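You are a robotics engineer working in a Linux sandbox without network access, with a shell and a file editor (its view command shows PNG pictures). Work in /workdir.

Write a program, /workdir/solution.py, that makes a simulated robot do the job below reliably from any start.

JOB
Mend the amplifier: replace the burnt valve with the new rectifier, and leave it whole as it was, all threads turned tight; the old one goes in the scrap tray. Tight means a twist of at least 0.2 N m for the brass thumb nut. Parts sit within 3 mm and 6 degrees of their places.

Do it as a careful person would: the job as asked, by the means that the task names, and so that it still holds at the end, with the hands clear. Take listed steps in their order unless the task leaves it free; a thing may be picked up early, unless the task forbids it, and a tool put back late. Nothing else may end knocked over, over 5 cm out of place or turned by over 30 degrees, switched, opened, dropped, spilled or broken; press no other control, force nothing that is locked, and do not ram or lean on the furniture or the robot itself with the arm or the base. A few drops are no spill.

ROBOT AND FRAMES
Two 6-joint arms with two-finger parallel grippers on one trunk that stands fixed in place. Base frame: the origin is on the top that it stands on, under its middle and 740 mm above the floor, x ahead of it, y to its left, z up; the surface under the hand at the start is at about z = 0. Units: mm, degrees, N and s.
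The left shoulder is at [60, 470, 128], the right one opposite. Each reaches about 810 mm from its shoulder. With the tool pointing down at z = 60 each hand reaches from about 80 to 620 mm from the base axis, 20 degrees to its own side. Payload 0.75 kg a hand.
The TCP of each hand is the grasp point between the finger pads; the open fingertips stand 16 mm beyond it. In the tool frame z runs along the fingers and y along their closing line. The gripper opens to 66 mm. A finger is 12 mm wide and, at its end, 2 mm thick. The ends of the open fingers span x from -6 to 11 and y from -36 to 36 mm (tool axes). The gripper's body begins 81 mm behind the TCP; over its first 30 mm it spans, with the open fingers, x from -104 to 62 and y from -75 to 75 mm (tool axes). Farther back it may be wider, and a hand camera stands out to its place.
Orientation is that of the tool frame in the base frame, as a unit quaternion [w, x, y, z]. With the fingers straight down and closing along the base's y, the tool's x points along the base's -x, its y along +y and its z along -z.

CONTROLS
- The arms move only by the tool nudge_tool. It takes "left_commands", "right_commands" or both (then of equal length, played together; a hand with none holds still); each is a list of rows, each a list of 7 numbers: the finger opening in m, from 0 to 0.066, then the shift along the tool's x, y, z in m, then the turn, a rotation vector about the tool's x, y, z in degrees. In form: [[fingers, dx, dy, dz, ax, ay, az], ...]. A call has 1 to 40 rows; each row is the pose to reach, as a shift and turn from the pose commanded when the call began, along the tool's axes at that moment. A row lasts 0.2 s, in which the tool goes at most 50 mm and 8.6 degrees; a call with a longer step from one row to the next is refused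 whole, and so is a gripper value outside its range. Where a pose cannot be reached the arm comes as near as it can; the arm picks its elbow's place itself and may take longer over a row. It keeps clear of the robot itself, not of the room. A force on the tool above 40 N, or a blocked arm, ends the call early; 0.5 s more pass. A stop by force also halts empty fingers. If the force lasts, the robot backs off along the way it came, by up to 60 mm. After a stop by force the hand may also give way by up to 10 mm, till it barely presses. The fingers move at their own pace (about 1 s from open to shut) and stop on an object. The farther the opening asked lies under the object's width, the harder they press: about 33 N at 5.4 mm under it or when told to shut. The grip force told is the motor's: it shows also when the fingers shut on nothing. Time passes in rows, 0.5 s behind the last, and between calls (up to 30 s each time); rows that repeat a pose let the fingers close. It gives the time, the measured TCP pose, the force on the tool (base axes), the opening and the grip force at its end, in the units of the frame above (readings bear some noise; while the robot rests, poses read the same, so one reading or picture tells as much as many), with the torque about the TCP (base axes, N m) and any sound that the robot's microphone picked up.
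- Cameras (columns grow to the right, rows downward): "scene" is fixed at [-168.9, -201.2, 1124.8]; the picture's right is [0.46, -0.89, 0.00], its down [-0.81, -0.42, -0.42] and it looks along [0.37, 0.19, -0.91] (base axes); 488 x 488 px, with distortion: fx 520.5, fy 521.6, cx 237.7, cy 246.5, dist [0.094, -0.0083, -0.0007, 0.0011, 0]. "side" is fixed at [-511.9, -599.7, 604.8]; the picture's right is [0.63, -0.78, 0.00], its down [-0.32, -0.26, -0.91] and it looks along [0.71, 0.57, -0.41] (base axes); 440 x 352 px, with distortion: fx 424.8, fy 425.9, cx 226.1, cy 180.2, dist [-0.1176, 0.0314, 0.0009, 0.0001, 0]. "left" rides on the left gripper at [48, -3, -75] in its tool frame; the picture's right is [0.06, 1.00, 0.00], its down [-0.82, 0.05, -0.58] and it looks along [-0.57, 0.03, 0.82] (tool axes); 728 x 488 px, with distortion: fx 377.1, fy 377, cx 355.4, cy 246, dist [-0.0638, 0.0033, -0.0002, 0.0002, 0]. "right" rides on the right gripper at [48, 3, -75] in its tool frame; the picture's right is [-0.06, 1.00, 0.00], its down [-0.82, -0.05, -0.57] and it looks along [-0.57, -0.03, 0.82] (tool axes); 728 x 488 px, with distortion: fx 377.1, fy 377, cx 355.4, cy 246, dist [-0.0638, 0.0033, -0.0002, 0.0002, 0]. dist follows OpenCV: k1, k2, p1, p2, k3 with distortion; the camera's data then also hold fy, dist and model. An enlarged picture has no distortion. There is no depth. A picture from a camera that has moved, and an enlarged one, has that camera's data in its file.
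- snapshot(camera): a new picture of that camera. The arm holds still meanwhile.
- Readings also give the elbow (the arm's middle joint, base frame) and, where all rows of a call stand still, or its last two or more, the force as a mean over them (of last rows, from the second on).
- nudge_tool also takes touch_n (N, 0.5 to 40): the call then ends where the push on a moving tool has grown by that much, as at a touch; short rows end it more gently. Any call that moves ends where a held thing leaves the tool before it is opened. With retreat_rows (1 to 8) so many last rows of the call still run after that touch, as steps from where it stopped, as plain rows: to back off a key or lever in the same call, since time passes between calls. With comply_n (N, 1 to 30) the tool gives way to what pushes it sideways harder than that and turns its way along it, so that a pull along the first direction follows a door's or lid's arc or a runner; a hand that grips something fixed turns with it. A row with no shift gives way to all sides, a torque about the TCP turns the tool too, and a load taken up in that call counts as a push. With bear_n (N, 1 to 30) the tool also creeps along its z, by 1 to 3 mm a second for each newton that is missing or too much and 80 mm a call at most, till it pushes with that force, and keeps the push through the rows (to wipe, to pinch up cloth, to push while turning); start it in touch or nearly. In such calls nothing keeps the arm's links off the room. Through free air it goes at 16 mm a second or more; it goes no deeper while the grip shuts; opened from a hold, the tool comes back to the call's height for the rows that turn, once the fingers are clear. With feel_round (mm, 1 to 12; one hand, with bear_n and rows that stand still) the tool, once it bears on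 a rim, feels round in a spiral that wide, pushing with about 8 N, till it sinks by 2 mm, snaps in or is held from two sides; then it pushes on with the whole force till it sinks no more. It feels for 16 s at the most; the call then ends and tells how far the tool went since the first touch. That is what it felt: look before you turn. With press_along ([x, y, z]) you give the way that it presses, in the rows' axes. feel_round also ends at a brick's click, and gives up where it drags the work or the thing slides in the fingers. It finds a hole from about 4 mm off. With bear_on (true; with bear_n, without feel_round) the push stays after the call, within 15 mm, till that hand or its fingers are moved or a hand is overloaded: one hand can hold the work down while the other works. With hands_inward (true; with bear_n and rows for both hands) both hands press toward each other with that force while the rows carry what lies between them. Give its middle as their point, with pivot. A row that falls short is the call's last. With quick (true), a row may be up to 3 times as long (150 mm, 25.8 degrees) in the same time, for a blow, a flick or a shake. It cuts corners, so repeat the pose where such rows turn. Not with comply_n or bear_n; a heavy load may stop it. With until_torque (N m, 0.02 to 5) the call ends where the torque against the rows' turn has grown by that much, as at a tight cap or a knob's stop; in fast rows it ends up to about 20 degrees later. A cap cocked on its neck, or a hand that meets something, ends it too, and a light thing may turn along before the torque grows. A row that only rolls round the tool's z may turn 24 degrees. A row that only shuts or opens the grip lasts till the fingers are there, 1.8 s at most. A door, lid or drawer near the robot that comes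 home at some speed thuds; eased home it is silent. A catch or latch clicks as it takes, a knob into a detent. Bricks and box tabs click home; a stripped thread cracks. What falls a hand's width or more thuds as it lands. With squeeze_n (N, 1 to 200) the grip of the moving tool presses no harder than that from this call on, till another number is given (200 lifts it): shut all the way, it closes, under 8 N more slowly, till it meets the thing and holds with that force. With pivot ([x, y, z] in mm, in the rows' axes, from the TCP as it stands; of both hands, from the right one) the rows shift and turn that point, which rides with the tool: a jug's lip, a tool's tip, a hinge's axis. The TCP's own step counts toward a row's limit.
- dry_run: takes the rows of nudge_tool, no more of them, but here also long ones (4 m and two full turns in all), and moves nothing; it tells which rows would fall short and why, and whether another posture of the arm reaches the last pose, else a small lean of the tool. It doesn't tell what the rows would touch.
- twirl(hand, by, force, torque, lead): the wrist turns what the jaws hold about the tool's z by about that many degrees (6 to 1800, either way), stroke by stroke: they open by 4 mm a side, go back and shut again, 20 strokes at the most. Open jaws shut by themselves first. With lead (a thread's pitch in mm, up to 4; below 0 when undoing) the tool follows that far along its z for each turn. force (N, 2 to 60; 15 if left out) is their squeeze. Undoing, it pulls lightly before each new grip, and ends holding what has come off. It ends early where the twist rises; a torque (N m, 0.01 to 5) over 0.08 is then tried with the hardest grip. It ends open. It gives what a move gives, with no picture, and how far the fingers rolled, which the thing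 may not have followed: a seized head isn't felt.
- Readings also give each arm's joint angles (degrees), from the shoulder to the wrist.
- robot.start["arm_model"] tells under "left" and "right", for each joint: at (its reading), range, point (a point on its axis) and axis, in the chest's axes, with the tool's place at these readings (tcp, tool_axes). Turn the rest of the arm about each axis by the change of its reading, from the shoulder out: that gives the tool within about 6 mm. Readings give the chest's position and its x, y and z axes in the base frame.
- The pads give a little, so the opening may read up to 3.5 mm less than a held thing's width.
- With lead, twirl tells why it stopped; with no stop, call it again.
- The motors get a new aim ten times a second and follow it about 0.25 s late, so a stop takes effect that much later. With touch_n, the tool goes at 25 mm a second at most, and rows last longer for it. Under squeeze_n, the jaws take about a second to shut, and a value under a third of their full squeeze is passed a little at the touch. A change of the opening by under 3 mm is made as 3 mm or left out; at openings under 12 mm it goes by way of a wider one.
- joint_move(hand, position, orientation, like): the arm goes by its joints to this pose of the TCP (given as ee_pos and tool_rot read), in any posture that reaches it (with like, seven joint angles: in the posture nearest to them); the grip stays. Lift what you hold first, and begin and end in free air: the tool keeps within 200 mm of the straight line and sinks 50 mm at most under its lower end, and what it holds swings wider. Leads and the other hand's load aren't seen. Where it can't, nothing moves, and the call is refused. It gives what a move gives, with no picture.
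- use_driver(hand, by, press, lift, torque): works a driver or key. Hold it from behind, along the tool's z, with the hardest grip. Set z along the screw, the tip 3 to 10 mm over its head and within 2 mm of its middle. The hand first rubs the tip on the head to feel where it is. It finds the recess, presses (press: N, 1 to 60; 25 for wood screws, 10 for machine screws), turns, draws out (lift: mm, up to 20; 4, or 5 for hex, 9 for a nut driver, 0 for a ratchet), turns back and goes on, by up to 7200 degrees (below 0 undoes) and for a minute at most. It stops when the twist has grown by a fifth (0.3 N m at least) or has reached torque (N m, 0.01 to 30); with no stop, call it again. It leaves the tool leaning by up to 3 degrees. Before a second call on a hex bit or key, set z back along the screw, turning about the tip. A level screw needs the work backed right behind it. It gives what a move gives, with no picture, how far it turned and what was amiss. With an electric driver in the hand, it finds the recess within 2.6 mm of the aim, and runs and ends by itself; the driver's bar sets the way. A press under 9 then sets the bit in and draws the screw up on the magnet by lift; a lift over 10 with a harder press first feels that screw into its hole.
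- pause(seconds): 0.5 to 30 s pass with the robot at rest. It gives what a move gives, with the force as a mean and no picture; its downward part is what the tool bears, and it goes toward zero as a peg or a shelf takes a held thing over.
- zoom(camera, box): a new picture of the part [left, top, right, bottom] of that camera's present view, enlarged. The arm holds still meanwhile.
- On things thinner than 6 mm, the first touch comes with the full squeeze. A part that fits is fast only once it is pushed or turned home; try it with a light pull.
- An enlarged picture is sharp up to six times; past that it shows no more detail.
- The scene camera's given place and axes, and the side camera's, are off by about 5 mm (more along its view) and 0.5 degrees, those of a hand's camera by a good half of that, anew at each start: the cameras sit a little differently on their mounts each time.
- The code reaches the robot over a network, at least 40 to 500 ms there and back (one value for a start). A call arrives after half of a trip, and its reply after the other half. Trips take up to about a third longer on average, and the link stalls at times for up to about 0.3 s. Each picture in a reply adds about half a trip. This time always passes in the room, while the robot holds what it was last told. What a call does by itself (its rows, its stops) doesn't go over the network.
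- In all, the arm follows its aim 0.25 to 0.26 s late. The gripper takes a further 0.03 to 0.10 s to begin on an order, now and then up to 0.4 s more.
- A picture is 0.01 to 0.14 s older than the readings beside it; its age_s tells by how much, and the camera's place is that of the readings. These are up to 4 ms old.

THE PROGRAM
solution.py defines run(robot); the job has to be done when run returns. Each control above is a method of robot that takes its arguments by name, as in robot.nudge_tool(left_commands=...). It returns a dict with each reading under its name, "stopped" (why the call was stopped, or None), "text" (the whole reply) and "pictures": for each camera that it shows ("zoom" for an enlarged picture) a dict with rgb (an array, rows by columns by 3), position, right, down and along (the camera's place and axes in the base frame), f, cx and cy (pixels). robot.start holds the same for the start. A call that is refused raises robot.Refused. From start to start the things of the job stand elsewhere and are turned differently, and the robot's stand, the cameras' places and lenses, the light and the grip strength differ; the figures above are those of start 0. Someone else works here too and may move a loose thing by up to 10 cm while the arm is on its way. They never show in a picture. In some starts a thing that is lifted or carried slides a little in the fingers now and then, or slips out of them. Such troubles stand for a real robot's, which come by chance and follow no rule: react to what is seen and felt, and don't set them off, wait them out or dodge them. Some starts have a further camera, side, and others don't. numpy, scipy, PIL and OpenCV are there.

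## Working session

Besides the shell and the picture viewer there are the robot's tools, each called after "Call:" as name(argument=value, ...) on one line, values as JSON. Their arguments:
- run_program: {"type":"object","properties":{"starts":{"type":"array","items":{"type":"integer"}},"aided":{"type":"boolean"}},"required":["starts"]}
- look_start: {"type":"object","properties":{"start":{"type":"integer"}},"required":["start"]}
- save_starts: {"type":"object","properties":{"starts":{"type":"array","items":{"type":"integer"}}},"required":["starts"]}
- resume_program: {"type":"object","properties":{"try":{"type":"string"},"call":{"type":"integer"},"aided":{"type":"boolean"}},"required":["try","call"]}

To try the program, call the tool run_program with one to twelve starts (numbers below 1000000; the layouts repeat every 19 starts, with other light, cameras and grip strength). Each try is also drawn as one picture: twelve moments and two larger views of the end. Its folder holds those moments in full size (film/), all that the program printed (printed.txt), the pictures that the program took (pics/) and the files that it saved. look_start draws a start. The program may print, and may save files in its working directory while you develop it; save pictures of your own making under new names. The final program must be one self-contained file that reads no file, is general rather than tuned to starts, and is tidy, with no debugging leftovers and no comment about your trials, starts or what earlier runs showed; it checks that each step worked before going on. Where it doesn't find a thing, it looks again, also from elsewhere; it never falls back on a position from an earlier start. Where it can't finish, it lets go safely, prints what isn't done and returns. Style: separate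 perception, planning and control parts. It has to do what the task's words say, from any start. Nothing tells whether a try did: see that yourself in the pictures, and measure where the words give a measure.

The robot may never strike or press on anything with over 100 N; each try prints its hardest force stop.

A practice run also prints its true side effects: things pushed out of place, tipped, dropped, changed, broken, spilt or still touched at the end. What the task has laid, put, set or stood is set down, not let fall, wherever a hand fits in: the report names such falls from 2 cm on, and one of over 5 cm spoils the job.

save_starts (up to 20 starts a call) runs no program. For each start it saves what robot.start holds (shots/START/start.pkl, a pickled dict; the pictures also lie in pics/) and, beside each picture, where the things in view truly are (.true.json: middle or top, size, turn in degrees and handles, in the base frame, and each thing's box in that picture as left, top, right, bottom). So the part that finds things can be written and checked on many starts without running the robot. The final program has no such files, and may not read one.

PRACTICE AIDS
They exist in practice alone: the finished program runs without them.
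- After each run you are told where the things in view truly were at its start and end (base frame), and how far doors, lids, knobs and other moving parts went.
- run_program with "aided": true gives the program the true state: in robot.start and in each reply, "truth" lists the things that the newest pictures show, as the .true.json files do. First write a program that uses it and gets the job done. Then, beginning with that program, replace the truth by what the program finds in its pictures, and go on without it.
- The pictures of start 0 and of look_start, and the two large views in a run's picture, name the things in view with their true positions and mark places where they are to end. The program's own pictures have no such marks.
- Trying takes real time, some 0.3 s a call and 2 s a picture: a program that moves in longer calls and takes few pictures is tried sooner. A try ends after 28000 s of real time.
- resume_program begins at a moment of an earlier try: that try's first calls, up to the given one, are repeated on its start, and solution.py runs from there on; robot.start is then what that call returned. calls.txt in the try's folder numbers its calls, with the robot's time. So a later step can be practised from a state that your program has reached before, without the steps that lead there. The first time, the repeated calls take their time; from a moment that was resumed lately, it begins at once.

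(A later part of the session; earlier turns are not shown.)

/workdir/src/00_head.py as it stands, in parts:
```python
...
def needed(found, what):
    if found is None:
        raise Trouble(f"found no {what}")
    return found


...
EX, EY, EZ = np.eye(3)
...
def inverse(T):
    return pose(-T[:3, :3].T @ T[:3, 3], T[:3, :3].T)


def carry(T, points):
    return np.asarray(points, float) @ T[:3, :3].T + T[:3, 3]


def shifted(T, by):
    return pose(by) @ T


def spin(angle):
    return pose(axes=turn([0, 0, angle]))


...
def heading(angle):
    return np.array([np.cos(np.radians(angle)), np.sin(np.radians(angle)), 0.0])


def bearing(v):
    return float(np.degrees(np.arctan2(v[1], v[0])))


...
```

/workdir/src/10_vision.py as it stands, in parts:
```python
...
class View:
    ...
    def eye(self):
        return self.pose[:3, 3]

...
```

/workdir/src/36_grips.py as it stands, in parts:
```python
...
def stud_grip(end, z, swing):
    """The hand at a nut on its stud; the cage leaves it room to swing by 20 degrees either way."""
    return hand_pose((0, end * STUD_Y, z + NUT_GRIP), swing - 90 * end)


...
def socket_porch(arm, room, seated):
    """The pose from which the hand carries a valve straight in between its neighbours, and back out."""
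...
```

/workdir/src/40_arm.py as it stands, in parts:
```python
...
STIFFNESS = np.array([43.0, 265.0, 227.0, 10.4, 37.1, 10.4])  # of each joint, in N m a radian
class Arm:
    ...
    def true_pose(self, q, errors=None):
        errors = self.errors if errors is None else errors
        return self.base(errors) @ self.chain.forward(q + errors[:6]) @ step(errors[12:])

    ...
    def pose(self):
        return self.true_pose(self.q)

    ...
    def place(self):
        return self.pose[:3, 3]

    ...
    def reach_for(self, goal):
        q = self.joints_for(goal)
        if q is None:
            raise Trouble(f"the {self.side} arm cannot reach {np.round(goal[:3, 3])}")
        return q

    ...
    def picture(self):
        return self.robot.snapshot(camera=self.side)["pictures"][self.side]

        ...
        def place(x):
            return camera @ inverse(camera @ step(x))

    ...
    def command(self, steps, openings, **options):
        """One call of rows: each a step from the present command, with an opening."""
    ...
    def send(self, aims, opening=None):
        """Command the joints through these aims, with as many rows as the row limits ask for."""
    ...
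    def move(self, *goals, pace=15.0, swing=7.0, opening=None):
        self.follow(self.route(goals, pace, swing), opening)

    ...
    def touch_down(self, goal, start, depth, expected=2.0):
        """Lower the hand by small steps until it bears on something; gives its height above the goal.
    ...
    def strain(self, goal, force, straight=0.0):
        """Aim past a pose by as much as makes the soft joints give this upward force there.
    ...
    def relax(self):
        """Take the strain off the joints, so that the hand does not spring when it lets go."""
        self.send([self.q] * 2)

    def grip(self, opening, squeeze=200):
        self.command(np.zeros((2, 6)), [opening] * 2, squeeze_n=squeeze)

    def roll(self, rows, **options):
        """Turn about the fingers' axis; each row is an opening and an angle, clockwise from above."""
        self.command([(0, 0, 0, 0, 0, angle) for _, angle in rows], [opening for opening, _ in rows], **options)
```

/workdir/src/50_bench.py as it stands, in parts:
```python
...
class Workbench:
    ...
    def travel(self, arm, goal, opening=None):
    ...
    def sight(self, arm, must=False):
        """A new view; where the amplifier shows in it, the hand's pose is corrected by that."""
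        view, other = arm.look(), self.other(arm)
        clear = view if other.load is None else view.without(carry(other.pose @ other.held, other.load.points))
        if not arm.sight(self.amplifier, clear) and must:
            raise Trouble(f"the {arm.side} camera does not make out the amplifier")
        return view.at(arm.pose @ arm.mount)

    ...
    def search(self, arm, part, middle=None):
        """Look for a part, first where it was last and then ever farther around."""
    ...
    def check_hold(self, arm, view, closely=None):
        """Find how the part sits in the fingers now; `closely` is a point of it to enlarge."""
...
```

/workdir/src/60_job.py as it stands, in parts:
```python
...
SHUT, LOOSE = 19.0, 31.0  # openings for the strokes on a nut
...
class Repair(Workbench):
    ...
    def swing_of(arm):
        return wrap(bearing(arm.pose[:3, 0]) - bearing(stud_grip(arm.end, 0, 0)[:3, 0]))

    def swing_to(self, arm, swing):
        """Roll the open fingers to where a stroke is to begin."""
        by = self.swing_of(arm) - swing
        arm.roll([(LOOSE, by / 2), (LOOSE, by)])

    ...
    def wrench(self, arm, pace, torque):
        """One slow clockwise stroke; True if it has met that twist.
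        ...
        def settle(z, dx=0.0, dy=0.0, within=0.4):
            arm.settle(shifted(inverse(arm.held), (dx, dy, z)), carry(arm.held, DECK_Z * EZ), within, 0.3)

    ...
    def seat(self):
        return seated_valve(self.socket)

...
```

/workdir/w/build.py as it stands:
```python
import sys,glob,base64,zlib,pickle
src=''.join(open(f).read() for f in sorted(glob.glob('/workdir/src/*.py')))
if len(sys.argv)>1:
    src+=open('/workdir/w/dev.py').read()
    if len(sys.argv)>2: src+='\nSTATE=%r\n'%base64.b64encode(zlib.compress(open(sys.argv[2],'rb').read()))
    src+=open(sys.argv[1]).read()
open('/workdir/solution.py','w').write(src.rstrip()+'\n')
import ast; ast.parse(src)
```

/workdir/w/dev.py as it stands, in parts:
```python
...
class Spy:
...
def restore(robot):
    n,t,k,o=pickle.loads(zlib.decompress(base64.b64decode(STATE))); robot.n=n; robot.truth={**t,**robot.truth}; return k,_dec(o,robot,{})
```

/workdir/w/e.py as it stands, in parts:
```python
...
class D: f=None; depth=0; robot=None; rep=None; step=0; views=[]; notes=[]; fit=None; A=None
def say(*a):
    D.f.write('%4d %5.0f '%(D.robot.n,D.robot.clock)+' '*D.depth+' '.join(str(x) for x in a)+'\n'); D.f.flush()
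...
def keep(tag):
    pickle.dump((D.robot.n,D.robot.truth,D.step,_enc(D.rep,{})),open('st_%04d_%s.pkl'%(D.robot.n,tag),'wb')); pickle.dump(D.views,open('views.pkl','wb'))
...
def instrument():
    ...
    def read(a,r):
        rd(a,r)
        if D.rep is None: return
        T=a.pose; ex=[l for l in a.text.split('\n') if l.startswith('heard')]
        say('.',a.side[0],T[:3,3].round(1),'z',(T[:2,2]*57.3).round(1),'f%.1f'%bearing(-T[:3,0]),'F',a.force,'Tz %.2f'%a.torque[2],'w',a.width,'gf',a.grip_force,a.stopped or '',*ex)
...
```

```bash
cd /workdir && cat > w/x4.py <<'E'
def lean_aim(arm,q,tip,force,twist=0.0):
    at=carry(arm.true_pose(q),tip)
    J=np.stack([(carry(arm.true_pose(q+0.01*e),tip)-at)/0.01 for e in np.eye(6)])
    return q+np.degrees(np.degrees(J)@np.asarray(force,float)/1000/STIFFNESS)+twist*np.eye(6)[5]
def experiment(s):
    arm=s.left
    def seated(dx=0.0, dy=0.0, twist=0.0): return shifted(s.seat, (dx, dy, 0)) @ spin(twist) @ inverse(arm.held)
    def height(): return (arm.pose @ arm.held)[2, 3] - s.seat[2, 3]
    def tell(tag):
        T=arm.pose@arm.held; say('TELL',tag,(T[:3,3]-s.seat[:3,3]).round(1),'b%.1f'%bearing(T[:3,0]),(T[:2,2]*57.3).round(1),'F',arm.force)
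    s.travel(arm, needed(socket_porch(arm, s.room, seated()), "way to the socket")); s.check_hold(arm, s.sight(arm))
    arm.move(shifted(seated(), 28 * EZ), pace=12.0)
    for k,(r,a,tw) in enumerate(PLAN):
        offset=r*heading(a)+tw*EZ
        arm.settle(shifted(seated(*offset), 20 * EZ), arm.held[:3, 3], 0.8)
        s.check_hold(arm, s.sight(arm, True), (45 * EZ, 45))
        arm.settle(shifted(seated(*offset), 17 * EZ), arm.held[:3, 3])
        arm.touch_down(seated(*offset), 13, -6, 12)
        arm.strain(shifted(seated(*offset), (height() - 1) * EZ), -9); tell('%d r%s a%s t%s pressed'%(k,r,a,tw))
        if height()>9.8:
            if MODE[k%len(MODE)]=='w':
                for side in (1.5,2.5,3.5):
                    q=arm.q.copy(); tip=arm.held[:3,3]
                    aims=[lean_aim(arm,q,tip,side*heading(b)-9*EZ,2*np.sin(np.radians(2*b))) for b in range(0,361,30)]+[lean_aim(arm,q,tip,-9*EZ)]*2
                    arm.send([lean_aim(arm,q,tip,-9*EZ)]+aims); tell('   wiggle %s'%side)
                    if height()<9.5: break
            else:
                arm.relax()
                arm.command(np.zeros((2,6)),[arm.opening]*2,bear_n=8,feel_round=3); arm.aim=arm.q.copy(); tell('   feel'); say('TELL',arm.text[:400].replace('\n',' '))
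        arm.relax()
        if height()<5:
            start=arm.pose; h=height()
            for force in range(8,40,2):
                if height()>13: break
                arm.strain(shifted(start,(height()-h)*EZ),force,0.6)
            arm.relax()
        arm.move(shifted(arm.pose, (22 - height()) * EZ), pace=5.0)
PLAN=[(1,0,0),(1,90,0),(1,180,0),(1,270,0),(1.5,45,0),(1.5,135,0),(1.5,225,0),(1.5,315,0),(0,0,5),(0,0,-5),(2,0,0),(2,180,0),(1,0,0),(1,90,0),(1.5,180,0),(2,270,0)]
MODE='w'*12+'ffff'
def run(robot):
    D.robot=robot=Spy(robot); D.f=open('log.txt','w'); instrument()
    first,rep=restore(robot); D.rep=rep
    D.A=np.r_[np.array(robot.truth['amplifier chassis']['centre'][:2])-[40,0],0]
    try: experiment(rep)
    except Exception: say(traceback.format_exc()); print(traceback.format_exc()[-700:])
    finally: keep('end')
E
cat w/e.py w/x4.py > /tmp/e2.py && python3 w/build.py /tmp/e2.py runs/034_start76/st_0271_plug_in.pkl
```

```text
(no output)
```

Call:
resume_program(try="034_start76", call=271, aided=true)

```text
start 76: the program ran to its end; ended at 1232 s after 360 calls; force stops 0; side effects: amp rectifier is still touched; picture: runs/039_start76/film.png
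truly, at the start (base frame, mm): valve cage middle [165.0, -40.0, 103.0], turned -90.0 degrees; output valve middle [165.0, 6.0, 99.0], turned -90.0 degrees; rectifier middle [88.0, 211.0, 14.0], turned -136.0 degrees; brass thumb nut middle [165.0, 72.0, 60.0], turned -90.0 degrees; brass thumb nut middle [165.0, -152.0, 60.0], turned -90.0 degrees; amp scrap top [265.0, -320.0, 4.0], turned -90.0 degrees; scrap tray middle [265.0, -320.0, 15.0], turned -90.0 degrees; leaflet middle [402.0, 215.0, 133.0], turned -90.0 degrees; amplifier chassis middle [205.0, -40.0, 56.0], turned -90.0 degrees; valve stand middle [235.0, 190.0, 9.0], turned -90.0 degrees; valve socket carton middle [515.0, -500.0, 40.0], turned -94.0 degrees; mixed part carton middle [505.0, 760.0, 50.0], turned -93.0 degrees
truly, at the end (base frame, mm): valve cage middle [-76.0, -224.0, 53.0], turned -120.0 degrees; output valve middle [164.0, 7.0, 99.0], turned -90.0 degrees; output valve middle [165.0, -86.0, 99.0], turned -90.0 degrees; rectifier middle [168.0, -52.0, 116.0], turned -90.0 degrees; brass thumb nut middle [238.0, 273.0, 7.0], turned 26.0 degrees; brass thumb nut middle [89.0, -228.0, 7.0], turned -19.0 degrees; burnt valve middle [268.0, -317.0, 18.0], turned -5.0 degrees; amp scrap top [265.0, -320.0, 4.0], turned -90.0 degrees; amplifier chassis middle [205.0, -40.0, 56.0], turned -90.0 degrees; valve stand middle [235.0, 190.0, 9.0], turned -90.0 degrees; scrap tray middle [265.0, -320.0, 15.0], turned -90.0 degrees; leaflet middle [402.0, 215.0, 133.0], turned -90.0 degrees; valve socket carton middle [515.0, -500.0, 40.0], turned -94.0 degrees
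```

```bash
cd /workdir; grep -h "TELL\|Error\|TROUBLE" runs/035*/log.txt | cut -c12-300
```

```text
grep: runs/035*/log.txt: No such file or directory
```

```bash
cd /workdir && grep -h "TELL\|Error\|TROUBLE" runs/039*/log.txt | cut -c12-400
```

```text
TELL 0 r1 a0 t0 pressed [ 1.1 -0.4 10.5] b0.2 [0.2 0.3] F [-0.7  6.7  8.3]
TELL    wiggle 1.5 [ 2.6 -0.9  8.5] b-0.0 [-0.6  0.4] F [ 2.1 -4.7  7.2]
TELL 1 r1 a90 t0 pressed [-0.5  2.5 11.1] b-0.1 [-0.  0.] F [-1.6  5.7 -0.3]
TELL    wiggle 1.5 [-1.5  3.8 10.7] b-1.2 [-0.6 -0.4] F [-2.2  9.7 -1.3]
TELL    wiggle 2.5 [ 0.1  2.  10.7] b-1.5 [-1.4  0. ] F [  2.2 -12.5   6.9]
TELL    wiggle 3.5 [ 2.2 -0.9 11.2] b-1.7 [-2.3  0.6] F [ 2.7 -8.4  4.6]
TELL 2 r1 a180 t0 pressed [-3.1 -0.1 12.4] b-0.2 [0.3 0.3] F [-0.7  6.7  1.5]
TELL    wiggle 1.5 [-1.3  2.3 10.9] b-0.4 [ 0.2 -0.2] F [ 1.5 -5.5  9.8]
TELL    wiggle 2.5 [-0.9  1.9 10.7] b-0.7 [ 0. -0.] F [0.  4.5 1.6]
TELL    wiggle 3.5 [ 2.  -1.6 11.1] b-0.9 [-0.4  0.6] F [ 2.  -2.1  6.1]
TELL 3 r1 a270 t0 pressed [ 0.4 -1.1 10.5] b0.5 [0.  0.1] F [-1.4  7.8  2.2]
TELL    wiggle 1.5 [ 0.2 -0.5  9.9] b0.2 [-0.2 -0.1] F [ 2.  -2.5  4.8]
TELL    wiggle 2.5 [ 1.1 -1.7  9.6] b0.3 [-0.6  0.1] F [-0.6  3.   1.2]
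TELL    wiggle 3.5 [ 2.5 -3.1  9.7] b0.4 [-1.   0.5] F [ 1.4 -2.8  5.5]
TELL 4 r1.5 a45 t0 pressed [-0.3  0.8 11. ] b-0.0 [0.1 0.2] F [0.  1.8 2.4]
TELL    wiggle 1.5 [-0.6  2.1 10.9] b-0.3 [ 0.1 -0. ] F [ 0.3 -1.6  6.7]
TELL    wiggle 2.5 [-2.8  5.2 10.2] b-0.5 [-0.  -0.9] F [-1.2  6.   3.3]
TELL    wiggle 3.5 [-4.8  8.3  8.8] b-0.8 [-0.1 -1.9] F [-0.2  3.5  5.2]
TELL 5 r1.5 a135 t0 pressed [ 0.2  1.1 10.5] b0.1 [-0.2 -0.1] F [-1.   7.5  4.4]
TELL    wiggle 1.5 [0.4 0.8 8.9] b-0.2 [-0.6 -0.1] F [-0.4  1.8  5.9]
TELL 6 r1.5 a225 t0 pressed [-1.1 -2.8 12.7] b-0.1 [0.1 0.6] F [-0.2  1.9  4.6]
TELL    wiggle 1.5 [ 1.2 -3.  10.7] b-0.4 [-0.8  0.4] F [ 0.8 -3.4  4.4]
TELL    wiggle 2.5 [ 5.  -6.8  9.8] b-0.7 [-1.5  1. ] F [ 1.6 -9.4  7.5]
TELL    wiggle 3.5 [  7.9 -10.8   9.4] b-1.0 [-2.   1.8] F [ 0.3 -1.8  2.6]
TELL 7 r1.5 a315 t0 pressed [ 1.7 -0.7 10.4] b0.1 [ 0. -0.] F [-0.2  5.3  4.1]
TELL    wiggle 1.5 [ 1.  -0.4 10.4] b-0.0 [-0.1 -0.4] F [-1.1  3.   2.1]
TELL    wiggle 2.5 [0.2 0.  9.9] b-0.2 [-0.2 -0.4] F [-1.   0.9  5.5]
TELL    wiggle 3.5 [ 1.5 -0.1  9.3] b-0.2 [-0.5 -0.3] F [ 1.3 -1.7  6. ]
TELL 8 r0 a0 t5 pressed [ 0.4 -0.1 10.5] b5.3 [0.3 0.3] F [ 1.  -0.4  4.6]
TELL    wiggle 1.5 [-1.   2.4  9.1] b5.0 [ 0.2 -0.3] F [ 0.8 -3.2  5.7]
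TELL 9 r0 a0 t-5 pressed [ 1.7 -1.1 12.4] b-4.8 [-0.1  0.6] F [ 1.8 -3.5  9.2]
TELL    wiggle 1.5 [ 0.3 -0.2 11.5] b-5.2 [-0.6  0.4] F [0.  0.8 8. ]
TELL    wiggle 2.5 [ 0.4  0.1 10. ] b-5.5 [-0.8  0.4] F [ 1.  -0.6  9.7]
TELL    wiggle 3.5 [4.1 0.4 9.7] b-5.7 [-1.5  0.6] F [ 0.9 -1.5  8.8]
TELL 10 r2 a0 t0 pressed [ 0.5  0.4 10.9] b0.3 [ 0.5 -0.1] F [ 0.3 -0.1  8.9]
TELL    wiggle 1.5 [-1.8  1.3 10.3] b0.4 [ 0.4 -0.4] F [-1.9  5.9  7.1]
TELL    wiggle 2.5 [-1.4  0.9  9.8] b0.5 [ 0.3 -0.5] F [-0.2  4.4  8.4]
TELL    wiggle 3.5 [-0.8  1.4  8.9] b0.9 [ 0.4 -0.5] F [ 1.7 -4.3  9.4]
TELL 11 r2 a180 t0 pressed [-2.8  1.1 12. ] b0.2 [0.4 0.1] F [0.2 1.3 5.5]
TELL    wiggle 1.5 [-0.7  3.6 12. ] b0.2 [ 0.1 -0.4] F [ 2.1 -2.8  4.8]
TELL    wiggle 2.5 [12.8  9.1 10.6] b1.0 [-0.9 -1.2] F [2.8 7.7 3.4]
TELL    wiggle 3.5 [13.1 10.8 10.6] b1.0 [-0.7 -1.4] F [ 2.2 -3.2  2. ]
TELL 12 r1 a0 t0 pressed [ 2.6 -0.8 11.7] b-0.1 [-0.2  0.3] F [ 2.2 -6.2 10.1]
TELL    feel [  3.9 -10.4  12. ] b-1.4 [-1.   2.3] F [-2.4  9.1  9.2]
TELL clock: 1112.4 left_ee_pos: [167.8, -45.1, 122.0] left_tool_rot: [0.11, 0.51, 0.851, -0.054] left_force: [-2.4, 9.1, 9.2] left_mean force: [-0.06, 0.63, 10.16] left_ft_torque: [-0.08, -0.03, -0.07] left_grip_width: 26.6 left_gripper_force: 31.4 left_joint angles: [80.3, 26.3, 0.0, 74.3, -5.9, 66.6, 20.2] left_elbow: [92.0, 286.1, 370.9] right_ee_pos: [237.0, -443.9, 353.8] right_too
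TELL 13 r1 a90 t0 pressed [-0.5  0.6 10.4] b0.6 [0.7 0.2] F [ 1.2 -3.4  5.4]
TELL    feel [ 1.6 -3.8  5. ] b3.3 [0.4 2.9] F [2.  2.1 9.7]
TELL clock: 1150.9 left_ee_pos: [166.1, -37.0, 115.1] left_tool_rot: [0.122, 0.472, 0.87, -0.075] left_force: [2.0, 2.1, 9.7] left_mean force: [0.81, 1.11, 10.31] left_ft_torque: [0.11, 0.04, 0.09] left_grip_width: 26.6 left_gripper_force: 31.6 left_joint angles: [80.3, 23.5, 0.0, 80.6, -6.4, 60.7, 25.7] left_elbow: [89.1, 298.0, 380.0] right_ee_pos: [237.0, -443.9, 353.8] right_tool_ro
TELL 14 r1.5 a180 t0 pressed [ 0.3  0.1 10.5] b0.4 [0.2 0.1] F [ 2.  -6.5  9.5]
TELL    feel [ 6.2 -8.7  7.4] b3.5 [-0.9  3.1] F [ 2.2  8.7 10.7]
TELL clock: 1198.4 left_ee_pos: [168.8, -42.2, 116.6] left_tool_rot: [0.143, 0.47, 0.867, -0.079] left_force: [2.2, 8.7, 10.7] left_mean force: [1.91, 0.04, 10.24] left_ft_torque: [-0.07, -0.12, -0.1] left_grip_width: 26.6 left_gripper_force: 31.6 left_joint angles: [80.8, 23.3, 0.0, 81.0, -8.6, 58.7, 27.2] left_elbow: [88.1, 298.9, 380.0] right_ee_pos: [237.0, -443.9, 353.8] right_tool
TELL 15 r2 a270 t0 pressed [ 0.3 -2.9 11.3] b0.5 [0.5 0.5] F [ 2.6 -5.4  9. ]
TELL    feel [  3.1 -16.1   6.7] b3.2 [0.4 3. ] F [ 1.2 -6.   5.1]
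TELL clock: 1229.3 left_ee_pos: [165.1, -48.8, 115.4] left_tool_rot: [0.18, 0.468, 0.858, -0.109] left_force: [1.2, -6.0, 5.1] left_mean force: [-0.19, -0.28, 9.79] left_ft_torque: [0.67, 0.18, 0.04] left_grip_width: 26.6 left_gripper_force: 31.8 left_joint angles: [81.9, 21.5, 0.0, 85.5, -11.4, 50.8, 30.1] left_elbow: [83.2, 305.9, 384.9] right_ee_pos: [237.0, -443.9, 353.8] right_tool
```

```bash
cd /workdir && python3 - <<'E'
s=open('/workdir/w/x4.py').read()
a=s.index("        arm.strain(shifted(seated(*offset), (height() - 1) * EZ), -9)"); b=s.index("        arm.relax()\n        if height()<5")
s=s[:a]+'''        tell('%d r%s a%s t%s touched'%(k,r,a,tw)); out=[]
        for force in range(9,37,3):
            arm.strain(shifted(seated(*offset), (height() - 1) * EZ), -force); out.append('%d:%.1f/%d'%(force,height(),arm.force[2]))
            if height()<8.3: break
        say('TELL     ',*out); tell('     end'); arm.picture(); t=D.robot.truth['rectifier']; say('TELL      true',np.array(t['centre'])-D.A,t['yaw'],t['tilt'])
'''+s[b:]
s=s.replace("if height()<5:","if height()<9:")
s=s.replace("PLAN=[","PLAN=[(0,0,0),(0,0,0),(1,0,0),(1,90,0),(1,180,0),(1,270,0),(1.5,45,0),(1.5,135,0),(1.5,225,0),(1.5,315,0),(0,0,5),(0,0,-5),(0,0,10),(2,0,0),(2,180,0),(0,0,0)]\n_=[")
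open('/workdir/w/x5.py','w').write(s)
E
cat w/e.py w/x5.py > /tmp/e2.py && python3 w/build.py /tmp/e2.py runs/034_start76/st_0271_plug_in.pkl
```

```text
(no output)
```

Call:
resume_program(try="034_start76", call=271, aided=true)

```text
start 76: the program ran to its end; ended at 1105 s after 392 calls; force stops 0; side effects: amp rectifier is still touched; picture: runs/040_start76/film.png
truly, at the start (base frame, mm): valve cage middle [165.0, -40.0, 103.0], turned -90.0 degrees; output valve middle [165.0, 6.0, 99.0], turned -90.0 degrees; rectifier middle [88.0, 211.0, 14.0], turned -136.0 degrees; brass thumb nut middle [165.0, 72.0, 60.0], turned -90.0 degrees; brass thumb nut middle [165.0, -152.0, 60.0], turned -90.0 degrees; amp scrap top [265.0, -320.0, 4.0], turned -90.0 degrees; scrap tray middle [265.0, -320.0, 15.0], turned -90.0 degrees; leaflet middle [402.0, 215.0, 133.0], turned -90.0 degrees; amplifier chassis middle [205.0, -40.0, 56.0], turned -90.0 degrees; valve stand middle [235.0, 190.0, 9.0], turned -90.0 degrees; valve socket carton middle [515.0, -500.0, 40.0], turned -94.0 degrees; mixed part carton middle [505.0, 760.0, 50.0], turned -93.0 degrees
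truly, at the end (base frame, mm): valve cage middle [-76.0, -224.0, 53.0], turned -120.0 degrees; output valve middle [165.0, 6.0, 99.0], turned -90.0 degrees; output valve middle [165.0, -86.0, 99.0], turned -90.0 degrees; rectifier middle [164.0, -39.0, 120.0], turned -96.0 degrees; brass thumb nut middle [238.0, 273.0, 7.0], turned 26.0 degrees; brass thumb nut middle [89.0, -228.0, 7.0], turned -19.0 degrees; burnt valve middle [268.0, -317.0, 18.0], turned -5.0 degrees; amp scrap top [265.0, -320.0, 4.0], turned -90.0 degrees; amplifier chassis middle [205.0, -40.0, 56.0], turned -90.0 degrees; valve stand middle [235.0, 190.0, 9.0], turned -90.0 degrees; scrap tray middle [265.0, -320.0, 15.0], turned -90.0 degrees; leaflet middle [402.0, 215.0, 133.0], turned -90.0 degrees; valve socket carton middle [515.0, -500.0, 40.0], turned -94.0 degrees
```

```bash
cd /workdir; grep -h "TELL\|Error\|TROUBLE" runs/040*/log.txt | cut -c17-200
```

```text
0 r0 a0 t0 touched [ 0.1 -0.3  9.4] b0.0 [-0.   0.1] F [ 1.5 -3.5  2.5]
     9:7.9/2
     end [-0.  -0.2  7.9] b0.1 [0.1 0.1] F [-1.   5.7  2.3]
     true [ -1.   2. 109.] -91.0 3
1 r0 a0 t0 touched [ 0.4 -0.2  9.8] b0.2 [0.  0.3] F [ 2.7 -7.9 10.4]
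     9:9.7/4 12:9.2/8 15:7.8/12
     end [ 0.6 -0.2  7.8] b0.1 [-0.   0.1] F [-1.1  2.9 12.8]
     true [  0.   1. 107.] -91.0 1
2 r1 a0 t0 touched [ 1.3 -0.8  8.9] b-0.0 [-0.  0.] F [  1.9 -12.    5.8]
     9:8.1/11
     end [ 1.1 -0.8  8.1] b0.0 [0.1 0.1] F [ 1.4 -5.8 11.2]
     true [  0.   1. 109.] -91.0 2
3 r1 a90 t0 touched [ 0.4  0.5 10.6] b-0.0 [-0.1  0.2] F [ 1.8 -2.6  1.6]
     9:10.2/0 12:10.0/4 15:8.2/13
     end [-0.1  1.1  8.2] b0.0 [0.  0.1] F [ 1.6 -7.  13.7]
     true [ -1.   2. 108.] -91.0 2
4 r1 a180 t0 touched [-0.3  1.1 10.6] b0.1 [-0.1  0.3] F [-0.6  4.6  0. ]
     9:9.7/2 12:8.4/3 15:7.5/9
     end [-0.1  1.5  7.5] b0.1 [-0.2 -0. ] F [ 0.4 -2.9  9.5]
     true [ -1.   2. 107.] -91.0 3
5 r1 a270 t0 touched [ 0.7 -0.5  9.3] b-0.1 [-0. -0.] F [  3.6 -12.    5.1]
     9:6.6/8
     end [ 0.8 -0.3  6.6] b0.1 [-0.1  0.1] F [ 0.3 -2.1  8.3]
     true [  0.   1. 107.] -91.0 1
6 r1.5 a45 t0 touched [ 0.8 -0.1  9.9] b0.1 [0.2 0.3] F [ 1.1 -4.4  9. ]
     9:9.2/7 12:6.3/12
     end [ 0.7 -0.   6.3] b0.0 [0.2 0.3] F [ 0.4 -4.5 12.4]
     true [  0.   1. 105.] -91.0 1
7 r1.5 a135 t0 touched [0.1 0.7 7.3] b0.1 [-0.3  0.2] F [  2.4 -10.    8.5]
     9:5.3/10
     end [-0.   0.7  5.3] b0.3 [-0.2  0.2] F [ 1.7 -7.6 10.5]
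     true [ -1.   2. 105.] -90.0 2
8 r1.5 a225 t0 touched [0.1 0.4 9.8] b0.2 [ 0.1 -0.3] F [ 0.6 -4.1  1.5]
     9:7.5/3
     end [0.1 0.1 7.5] b0.2 [ 0.2 -0.6] F [-2.2 10.9  3.2]
     true [  0.   1. 107.] -90.0 1
9 r1.5 a315 t0 touched [ 1.  -1.5 11.3] b-0.0 [0.  0.2] F [ 1.  -3.6  1.5]
     9:8.9/0 12:8.0/6
     end [ 0.9 -0.3  8. ] b0.0 [ 0.1 -0.1] F [ 0.1 -3.6  6.7]
     true [  0.   1. 109.] -90.0 1
10 r0 a0 t5 touched [ 0.4 -1.6 10.4] b4.9 [-0.1  0.3] F [  1.9 -12.1   6. ]
     9:10.4/5 12:10.4/11 15:10.4/13 18:10.4/15 21:10.3/23 24:10.3/24 27:10.3/22 30:9.0/25 33:8.4/34 36:-2.0/25
     end [ 0.7 -0.6 -2. ] b4.4 [ 0.  -0.3] F [ 0.4 -3.2 25.9]
     true [ 0.  0. 99.] -90.0 0
11 r0 a0 t-5 touched [-0.1 -1.3 10.8] b-5.3 [-0.   0.4] F [ 1.5 -8.3  8.2]
     9:10.6/3 12:10.5/12 15:10.5/14 18:10.5/16 21:10.5/16 24:10.6/17 27:10.6/20 30:10.5/24 33:10.3/29 36:10.3/29
     end [-1.   0.7 10.3] b-5.2 [0.3 0. ] F [-1.8  9.4 29.3]
     true [ -2.   1. 110.] -99.0 2
12 r0 a0 t10 touched [ 1.1  0.5 10.7] b10.1 [-0.2  0.2] F [ 1.7 -3.   9.2]
     9:10.7/10 12:10.7/16 15:10.7/14 18:10.7/16 21:10.7/24 24:10.5/21 27:10.5/24 30:10.3/29 33:10.1/27 36:9.9/30
     end [ 1.1 -0.6  9.9] b9.8 [-0.1  0.2] F [-1.7  6.1 30.6]
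     true [  0.   0. 109.] -86.0 0
13 r2 a0 t0 touched [ 3.1 -0.5 12.1] b0.3 [-0.2  0.3] F [ 2.  -4.8  9.3]
     9:12.0/5 12:12.0/9 15:12.0/11 18:12.1/14 21:12.1/22 24:12.1/19 27:12.1/20 30:12.0/30 33:12.0/30 36:11.9/31
     end [ 2.  -0.3 11.9] b0.3 [0.  0.3] F [-0.5  3.7 31.1]
     true [  1.   0. 111.] -96.0 1
14 r2 a180 t0 touched [-1.8 -0.1 11.2] b0.0 [-0.1  0.2] F [0.2 8.  1.8]
     9:11.2/3 12:11.2/13 15:11.2/11 18:11.2/14 21:11.2/15 24:11.2/17 27:11.2/21 30:11.2/22 33:11.1/30 36:11.1/26
     end [-1.5  0.9 11.1] b0.0 [-0.1 -0.2] F [-1.   8.3 26.3]
     true [ -2.   1. 111.] -96.0 2
15 r0 a0 t0 touched [0.3 0.1 7.8] b0.2 [-0.1  0.4] F [-0.7  0.8  3. ]
     9:7.8/6
     end [0.3 0.3 7.8] b0.2 [-0.1  0.3] F [-0.4  3.5  6.4]
     true [ -2.   3. 110.] -96.0 3
```

```bash
cd /workdir && python3 - <<'E'
s=open('/workdir/w/x5.py').read()
a=s.index("        for force in range(9,37,3)"); b=s.index("        arm.relax()\n        if height()<9")
s=s[:a]+'''        def true(): arm.picture(); t=D.robot.truth['rectifier']; return t['centre'][2]-99,t['yaw'],t['tilt']
        for force,sw in ((9,0),(14,0),(14,2),(14,4),(14,7),(20,3),(20,6),(26,4)):
            goal=shifted(seated(*offset), (height() - 1) * EZ)
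            q=arm.reach_for(goal); aim=lean_aim(arm,q,(0,0,0),-force*EZ)
            arm.send([aim+a*sw*np.eye(6)[5] for a in ((0,.5,1,.5,0,-.5,-1,-.5,0,0) if sw else (0,0))])
            t=true(); out.append('%d~%d:%.1f/%d(%d,%d,%d)'%(force,sw,height(),arm.force[2],*t))
            if t[0]<=7: break
        say('TELL     ',*out)
'''+s[b:]
s=s.replace("PLAN=[(0,0,0),(0,0,0),(1,0,0)","PLAN=[(1,0,0),(0,0,-2),(0,0,3),(1.2,0,-2),(1.2,90,2),(0,0,-4),(0,0,5),(1.5,180,0),(1.5,270,-2),(0,0,-7),(0,0,8),(2,0,0),(2,180,0)]\n_=[(1,0,0)")
open('/workdir/w/x6.py','w').write(s)
E
cat w/e.py w/x6.py > /tmp/e2.py && python3 w/build.py /tmp/e2.py runs/034_start76/st_0271_plug_in.pkl
```

```text
(no output)
```

Call:
resume_program(try="034_start76", call=271, aided=true)

```text
start 76: the program ran to its end; ended at 1162 s after 420 calls; force stops 0; side effects: amp rectifier is still touched; picture: runs/041_start76/film.png
truly, at the start (base frame, mm): valve cage middle [165.0, -40.0, 103.0], turned -90.0 degrees; output valve middle [165.0, 6.0, 99.0], turned -90.0 degrees; rectifier middle [88.0, 211.0, 14.0], turned -136.0 degrees; brass thumb nut middle [165.0, 72.0, 60.0], turned -90.0 degrees; brass thumb nut middle [165.0, -152.0, 60.0], turned -90.0 degrees; amp scrap top [265.0, -320.0, 4.0], turned -90.0 degrees; scrap tray middle [265.0, -320.0, 15.0], turned -90.0 degrees; leaflet middle [402.0, 215.0, 133.0], turned -90.0 degrees; amplifier chassis middle [205.0, -40.0, 56.0], turned -90.0 degrees; valve stand middle [235.0, 190.0, 9.0], turned -90.0 degrees; valve socket carton middle [515.0, -500.0, 40.0], turned -94.0 degrees; mixed part carton middle [505.0, 760.0, 50.0], turned -93.0 degrees
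truly, at the end (base frame, mm): valve cage middle [-76.0, -224.0, 53.0], turned -120.0 degrees; output valve middle [165.0, 6.0, 99.0], turned -90.0 degrees; output valve middle [165.0, -86.0, 99.0], turned -90.0 degrees; rectifier middle [163.0, -39.0, 122.0], turned -89.0 degrees; brass thumb nut middle [238.0, 273.0, 7.0], turned 26.0 degrees; brass thumb nut middle [89.0, -228.0, 7.0], turned -19.0 degrees; burnt valve middle [268.0, -317.0, 18.0], turned -5.0 degrees; amp scrap top [265.0, -320.0, 4.0], turned -90.0 degrees; amplifier chassis middle [205.0, -40.0, 56.0], turned -90.0 degrees; valve stand middle [235.0, 190.0, 9.0], turned -90.0 degrees; scrap tray middle [265.0, -320.0, 15.0], turned -90.0 degrees; leaflet middle [402.0, 215.0, 133.0], turned -90.0 degrees; valve socket carton middle [515.0, -500.0, 40.0], turned -94.0 degrees
```

```bash
cd /workdir; grep -h "TELL\|Error\|TROUBLE" runs/041*/log.txt | cut -c17-240
```

```text
0 r1 a0 t0 touched [ 1.2 -0.8 10.3] b-0.2 [-0.   0.1] F [ 1.3 -9.7  6.9]
     9~0:10.3/6(11,-92,0) 14~0:10.4/11(11,-92,0) 14~2:6.2/12(6,-91,1)
1 r0 a0 t-2 touched [ 0.9 -1.   8.7] b-2.0 [-0.3  0.2] F [ 0.5 -4.6  1.9]
     9~0:8.2/9(10,-92,3) 14~0:8.2/8(10,-92,3) 14~2:7.4/10(10,-92,3) 14~4:3.5/13(6,-90,4)
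2 r0 a0 t3 touched [1.6 0.1 9.2] b3.0 [-0.4  0.1] F [ 2.5 -9.1  7.7]
     9~0:9.2/9(11,-84,2) 14~0:9.2/16(11,-84,2) 14~2:8.9/15(10,-86,2) 14~4:6.5/16(8,-88,1) 14~7:2.5/15(5,-89,1)
3 r1.2 a0 t-2 touched [-0.3 -0.9 10.7] b-2.0 [0.3 0.3] F [ 0.  -2.1  2.4]
     9~0:7.4/3(11,-92,3) 14~0:6.5/10(10,-92,4) 14~2:4.8/9(9,-92,5) 14~4:2.1/8(6,-90,5)
4 r1.2 a90 t2 touched [1.  0.7 9.6] b2.0 [-0.3  0.1] F [ 1.3 -9.3  2.3]
     9~0:9.5/6(11,-86,1) 14~0:9.4/12(11,-86,1) 14~2:9.1/14(10,-87,2) 14~4:4.0/14(5,-89,2)
5 r0 a0 t-4 touched [-0.5  0.   9. ] b-3.9 [-0.  -0.2] F [-0.6 -3.3  1.7]
     9~0:7.5/12(10,-93,3) 14~0:7.4/16(10,-93,3) 14~2:6.9/12(10,-93,4) 14~4:2.7/10(6,-90,4)
6 r0 a0 t5 touched [ 0.6 -0.7 10.2] b5.0 [-0.2  0.5] F [  3.2 -11.9   6.3]
     9~0:10.2/2(11,-81,2) 14~0:10.2/14(11,-82,2) 14~2:9.8/15(11,-83,2) 14~4:9.7/10(11,-84,2) 14~7:8.8/8(10,-85,3) 20~3:8.3/17(10,-86,3) 20~6:3.0/16(5,-89,3)
7 r1.5 a180 t0 touched [-0.8  1.2  9.1] b0.1 [ 0.  -0.2] F [  3.4 -12.5   8.4]
     9~0:9.1/7(10,-93,3) 14~0:8.8/17(10,-93,3) 14~2:6.8/14(8,-92,3) 14~4:3.5/11(5,-90,3)
8 r1.5 a270 t-2 touched [ 0.4 -0.5 10. ] b-1.9 [ 0.  -0.1] F [ 0.8 -0.3  1.5]
     9~0:10.0/3(10,-91,1) 14~0:8.5/12(9,-91,1) 14~2:5.5/11(6,-91,1)
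9 r0 a0 t-7 touched [-0.4 -0.1  9.9] b-7.2 [-0.1  0.1] F [ 2.2 -5.9  5.8]
     9~0:9.8/6(11,-96,2) 14~0:9.7/8(11,-96,2) 14~2:9.7/13(11,-96,1) 14~4:9.4/12(11,-95,1) 14~7:4.6/10(6,-89,1)
10 r0 a0 t8 touched [-1.   0.5 12.9] b8.1 [0.1 0.2] F [ 0.6 -8.  12.6]
     9~0:13.0/3(12,-73,0) 14~0:12.9/11(12,-73,1) 14~2:12.5/12(11,-74,1) 14~4:12.4/14(11,-74,1) 14~7:12.4/13(11,-74,1) 20~3:12.4/20(11,-74,1) 20~6:12.4/19(11,-74,1) 26~4:11.8/28(11,-76,1)
11 r2 a0 t0 touched [ 0.6 -1.5 12.5] b0.1 [0.1 0.7] F [ 1.4 -7.6 -0.4]
     9~0:11.2/1(11,-83,1) 14~0:11.3/13(11,-83,1) 14~2:11.2/9(11,-83,1) 14~4:10.8/13(10,-85,1) 14~7:8.2/11(8,-88,1) 20~3:4.0/12(4,-90,1)
12 r2 a180 t0 touched [-2.3 -1.4 12.2] b0.0 [0.  0.3] F [-0.2  0.7  2.9]
     9~0:12.2/0(12,-89,1) 14~0:12.1/13(12,-89,1) 14~2:12.0/14(12,-89,0) 14~4:12.0/11(12,-89,1) 14~7:12.0/11(12,-89,0) 20~3:11.9/19(12,-89,0) 20~6:6.2/10(6,-89,1)
```

```bash
cd /workdir && python3 - <<'E'
import glob,re
for run in sorted(glob.glob('runs/03[24]_*')):
    t=open(run+'/log.txt').read()
    for seg in t.split('>plug_in')[1:]:
        seg=seg.split('>let_go')[0].split('>touch_down')[-1]; out=[]
        gz=float(re.search(r'T\(\[(.*?)\]',seg).group(1).split()[2])
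        for p in seg.split('>strain')[1:]:
            L=p.split('\n'); m=re.search(r'\. [lr] \[(.*?)\].*F \[(.*?)\]',L[1])
            out.append('%s:%.1f/%d%s'%(L[0].split()[-1][1:],float(m.group(1).split()[2])-gz,float(m.group(2).split()[2]),'S' if 'snap' in L[1] else ''))
        print(run[-11:].replace('start',''),*out)
E
```

```text
032_57 9:10.8/2 12:9.5/9 15:6.6/12 18:5.5/17 21:4.3/19 24:0.1/17S 27:0.1/22
032_60 9:9.9/5 12:7.4/7 15:5.7/13 18:5.0/15 21:4.5/17 24:0.9/18S 27:0.8/26
032_61 9:10.2/5 12:9.5/11 15:9.2/12 18:6.7/16 21:6.6/20 24:5.5/19 27:4.7/22 30:-0.2/21S 33:-0.5/26
032_63 9:10.3/7 12:9.8/10 15:6.8/11 18:6.8/17 21:6.7/18 24:5.9/21 27:4.6/22 30:0.3/23S 33:-0.3/33
032_65 9:10.5/10 12:9.0/7 15:6.8/10 18:6.3/16 21:4.9/20 24:4.2/21 27:0.6/22S 30:0.4/29
032_66 9:6.5/4 12:5.4/14 15:4.7/17 18:0.3/17S 21:0.3/24
032_67 9:10.2/7 12:9.2/8 15:8.5/9 18:6.5/10 21:4.7/14 24:3.5/15 27:0.2/21S 30:0.1/29
032_68 9:10.6/8 12:10.3/10 15:9.3/13 18:7.0/15 21:6.5/20 24:5.8/22 27:5.7/24 30:5.5/25 33:4.3/30 36:0.1/26S 39:-0.2/30
032_69 9:10.6/5 12:9.0/8 15:6.2/10 18:5.2/15 21:4.3/20 24:3.8/22 27:0.0/21S 30:-0.3/29
032_70 9:10.5/7 12:7.3/5 15:5.4/13 18:4.6/15 21:0.8/13S 24:0.6/24
032_72 9:8.2/6 12:7.9/8 15:5.9/8 18:4.6/13 21:4.1/15 24:0.2/15S 27:0.1/24
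032_73 9:7.1/7 12:6.4/10 15:5.7/14 18:5.1/16 21:0.9/15S 24:0.8/24
034_67 9:10.8/5 12:8.5/6 15:5.4/11 18:4.6/17 21:0.6/16S 24:0.5/24
034_68 9:8.2/9 12:6.3/9 15:6.1/15 18:4.9/16 21:4.2/17 24:3.8/23 27:-0.1/23S 30:-0.2/26
034_74 9:8.8/3 12:6.6/7 15:5.0/14 18:4.2/15 21:0.6/15S 24:0.5/23
034_75 9:9.7/8 12:9.4/9 15:8.5/11 18:6.5/12 21:6.3/16 24:5.5/19 27:5.0/22 30:5.3/26 33:4.5/26 36:-0.3/30S 39:-0.6/34
034_76 9:8.6/6 12:6.5/12 15:5.9/11 18:3.9/13 21:-0.2/20S 24:-0.2/26
034_77 9:9.9/8 12:6.7/5 15:5.5/12 18:5.1/15 21:4.8/18 24:1.1/18S 27:0.7/29
034_79 9:10.5/6 12:9.3/9 15:7.0/13 18:6.1/16 21:5.1/16 24:4.6/19 27:0.7/24S 30:0.6/30
034_80 9:9.7/7 12:8.5/8 15:6.5/11 18:5.5/15 21:5.3/18 24:4.9/17 27:4.5/18 30:4.3/22 33:3.9/23 36:-0.5/26S 39:-0.7/30
034_81 9:10.5/5 12:10.4/9 15:9.7/9 18:6.5/10 21:6.4/18 24:6.3/21 27:6.3/23 30:5.5/25 33:4.4/28 36:-0.2/26S 39:-0.7/32
034_82 9:9.3/8 12:8.8/9 15:5.9/10 18:4.3/17 21:0.4/17S 24:0.3/24
034_83 9:8.0/7 12:5.7/10 15:4.3/14 18:3.6/19 21:-0.3/19S 24:-0.2/24
```

```bash
cd /workdir && cat > w/x7.py <<'E'
def experiment(s):
    arm=s.left; arm.read(D.robot.start); arm.aim=arm.q.copy(); arm.opening=LOOSE
    def nut(): arm.picture(); t=D.robot.truth['nut+1']; return '%d/z%d'%(t['yaw'],t['centre'][2])
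    def there_and_back(tag):
        arm.grip(0); out=['sw%.0f'%s.swing_of(arm),'z%.1f'%arm.place[2],'w%.1f'%arm.width,nut()]
        for way in (1,-1):
            for k in range(4):
                arm.roll([(0,2.5*way),(0,5*way),(0,5*way)]); out.append('%.2f(%d)'%(arm.torque[2],arm.force[2]))
            out+=['w%.1f'%arm.width,nut()]
        arm.grip(LOOSE); say('TELL',tag,*out)
    there_and_back('as is'); there_and_back('again')
    for z in (None,55.0,50.5):
        if z: arm.move(stud_grip(1,z,5),pace=3.); arm.settle(stud_grip(1,z,5),within=.6,twist=2.)
        for sw in (5,12,17,-2)[:4 if z is None else 3]:
            s.swing_to(arm,sw); there_and_back('z%s'%z)
    arm.move(stud_grip(1,53,5),pace=3.); arm.settle(stud_grip(1,53,5),within=.6,twist=2.); s.swing_to(arm,15)
    for k in range(12):
        a=s.swing_of(arm); r=s.wrench(arm,2.5,0.22); say('TELL wrench',r,'from %.0f'%a,nut())
def run(robot):
    D.robot=robot=Spy(robot); D.f=open('log.txt','w'); instrument()
    first,rep=restore(robot); D.rep=rep
    D.A=np.r_[np.array(robot.truth['amplifier chassis']['centre'][:2])-[40,0],0]
    try: experiment(rep)
    except Exception: say(traceback.format_exc()); print(traceback.format_exc()[-700:])
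    finally: keep('end')
E
cat w/e.py w/x7.py > /tmp/e2.py && python3 w/build.py /tmp/e2.py runs/034_start76/st_0717_tighten.pkl; grep -n "def stud_grip" -A8 src/36_grips.py; cat src/20_models.py | sed -n '1,125p'
```

```text
70:def stud_grip(end, z, swing):
71-    """The hand at a nut on its stud; the cage leaves it room to swing by 20 degrees either way."""
72-    return hand_pose((0, end * STUD_Y, z + NUT_GRIP), swing - 90 * end)
73-
74-
75-def nut_grip(arm, room, nut):
76-    """A hand pose that takes a loose nut by its rim.
77-
78-    An upright nut is taken straight from above, a fallen one so that the hand can turn it far toward upright.

# ======================================================================================
# Perception: the shapes of the things
# ======================================================================================

DECK_Z = 50.0
STUD_Y = 112.0
NUT_RADIUS, NUT_HEIGHT = 13.0, 13.0
HUB_RADIUS, NUT_HUB = 7.0, 4.0  # a nut stands on a short hub
NUT_SEAT_Z, THREAD_TOP, STUD_TOP = 53.0, 59.0, 62.0
CHASSIS = ((-45, -140, 8), (125, 140, DECK_Z))
CAGE = ((-26.8, -74.7, DECK_Z), (26.8, 74.7, 156))
FLANGES = [((-16, -126.8, DECK_Z), (16, -74.7, 53)), ((-16, 74.7, DECK_Z), (16, 126.8, 53))]
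CORES = [((78.2, -112.8, DECK_Z), (105.9, -37.1, 112)), ((78.2, 37.1, DECK_Z), (105.9, 112.8, 112))]
BELLS = [((66, -107, 49), (119, -43, 107)), ((66, 43, 49), (119, 107, 107))]
CAPACITOR = ((79, -16, DECK_Z), (111, 16, 108))
SOCKET_Y, SOCKET_Z = 46.0, 64.0
SOCKETS = [((-16, y - 16, DECK_Z), (16, y + 16, SOCKET_Z)) for y in (-SOCKET_Y, 0, SOCKET_Y)]

# A valve's frame has its origin between the pin tips, z toward the dome and its stripe at -x.
PIN_LENGTH, BASE_TOP, SHOULDER, VALVE_LENGTH = 12.0, 36.0, 80.0, 94.0
BASE_RADIUS, GLASS_RADIUS = 15.0, 14.5

TRAY, TRAY_FLOOR = ((-55, -75, 0), (55, 75, 30)), 4.0
TRAY_WALLS = [((-55, -75, 0), (-51, 75, 30)), ((51, -75, 0), (55, 75, 30)),
              ((-55, -75, 0), (55, -71, 30)), ((-55, 71, 0), (55, 75, 30))]
STAND = ((-35, -35, 0), (35, 35, 18))
# The leaflet's frame has its origin in the middle of its foot; its face leans back.
LEAFLET, LEAFLET_LEAN = ((0, -210, 0), (120, 210, 300)), pose(axes=turn([0, 28, 0]))

# Colours as ranges of hue, saturation and value.
MAT = (130, 205), (0.16, 1), (0.06, 1)
RED = (-14, 13), (0.45, 1), (0.12, 1)
BROWN = (9, 31), (0.38, 1), (0.12, 1)
RUST = (11, 23), (0.6, 1), (0.15, 1)
DIM_BROWN = (-20, 48), (0.3, 1), (0.03, 1)
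GREY = (0, 360), (0, 0.2), (0.18, 1)
BEIGE = (15, 115), (0, 0.42), (0.18, 1)
WOOD = (24, 46), (0.33, 1), (0.2, 1)
BRASS = (26, 100), (0.42, 1), (0.05, 1)
GLARE = (0, 360), (0, 1), (0.96, 1)
PAPER = (0, 110), (0, 0.3), (0.4, 1)


def seated_valve(socket):
    return pose((0, socket * SOCKET_Y, SOCKET_Z - PIN_LENGTH))


def on_stud(end, z):
    return pose((0, end * STUD_Y, z))


def ground(point):
    """The height of what a thing at this place would lie on."""
    (x0, y0, _), (x1, y1, _) = CHASSIS
    return DECK_Z if x0 < point[0] < x1 and y0 < point[1] < y1 else 0.0


def cage_model(eye):
    rows = [box_edges(CAGE, eye, 1, spacing=3)]
    for flange in FLANGES:
        edges = box_edges(flange, eye, 1, spacing=2)
        rows.append(edges[abs(edges[:, 1]) > CAGE[1][1] + 1])
    return np.vstack(rows), [CAGE] + FLANGES


def flange_model(eye):
    """The top face of the cage's left flange, with its hole."""
    corners = np.array([(-16, 75, 53), (-16, 127, 53), (16, 127, 53), (16, 75, 53)])
    rows = [ring_edges((0, STUD_Y, 53), 4.25, 0, 32)]
    for a, b, out in zip(corners, np.roll(corners, -1, 0), (-EX, EY, EX, -EY)):
        rows.append(line_edges(a, b, out, -1 if out @ (eye - a) > 0 or out[1] < 0 else 0, 20))
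    return np.vstack(rows), [CAGE]


def held_cage_model(eye):
    """The edges of a cage that its shadow, right beneath it, is not mistaken for."""
    body = box_edges(CAGE, eye, 1, spacing=3)
    return np.vstack([body[body[:, 2] > DECK_Z + 4], flange_model(eye)[0]]), [CAGE] + FLANGES


def box_model(box):
    """A box that is lighter than what is around it."""
    return lambda eye: (box_edges(box, eye, -1), [])


def leaflet_model(eye):
    half = LEAFLET[1][1]
    rows = [line_edges((0, -half, 0), (0, half, 0), -EX, -1, 60)]
    for end in (-1, 1):
        rows.append(line_edges((0, end * half, 0), carry(LEAFLET_LEAN, (0, end * half, 170)), end * EY, -1, 24))
    return np.vstack(rows), []


def nut_model(eye):
    """A thumb nut whose hub stands at the origin: from above its top's rim and its bore, else all of it."""
    if unit(eye)[2] < 0.6:
        return whole_nut_model(eye)
    top = NUT_HEIGHT * EZ
    return np.vstack([ring_edges(top, NUT_RADIUS - 0.35, 0, 48), ring_edges(top, 3.2, 1, 24)]), []


def whole_nut_model(eye):
    rows = []
    for radius, z0, z1, count in ((NUT_RADIUS - 0.35, NUT_HUB, NUT_HEIGHT, 36), (HUB_RADIUS, 0, NUT_HUB, 20)):
        rows.append(flank_edges((0, 0), radius, z0 + 0.5, z1 - 0.5, eye, 0, int((z1 - z0) * np.hypot(*unit(eye)[:2]))))
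        for z, end in ((z0, -1), (z1, 1)):
            ring = ring_edges(z * EZ, radius, 0, count)
            sight = unit(eye - ring[:, :3])
            facing = (ring[:, 6:9] * sight).sum(1) > 0.2
            rows.append(ring[facing | ((end * sight[:, 2] > 0.1) & (radius > HUB_RADIUS or end < 0))])
    if abs(unit(eye)[2]) > 0.25:
        rows.append(ring_edges(NUT_HEIGHT * (eye[2] > 0) * EZ, 3.2, 1, 24))
    rows = np.vstack(rows)
    sight = eye - rows[:, :3]
    crossing = rows[:, :2] + sight[:, :2] * ((NUT_HUB - rows[:, 2]) / sight[:, 2])[:, None]
    hidden = (eye[2] > NUT_HUB) & (np.linalg.norm(crossing, axis=1) < NUT_RADIUS - 1)
    return rows[~hidden | (rows[:, 2] > NUT_HUB)], []


def base_model(eye):
    """A valve's base: its flanks, and its two rims as far as they show."""
    rows = [flank_edges((0, 0), BASE_RADIUS, PIN_LENGTH + 1, BASE_TOP - 1, eye, 0, 12)]
    for z in (PIN_LENGTH, BASE_TOP):
        rim = ring_edges((0, 0, z), BASE_RADIUS, 0, 60)
```

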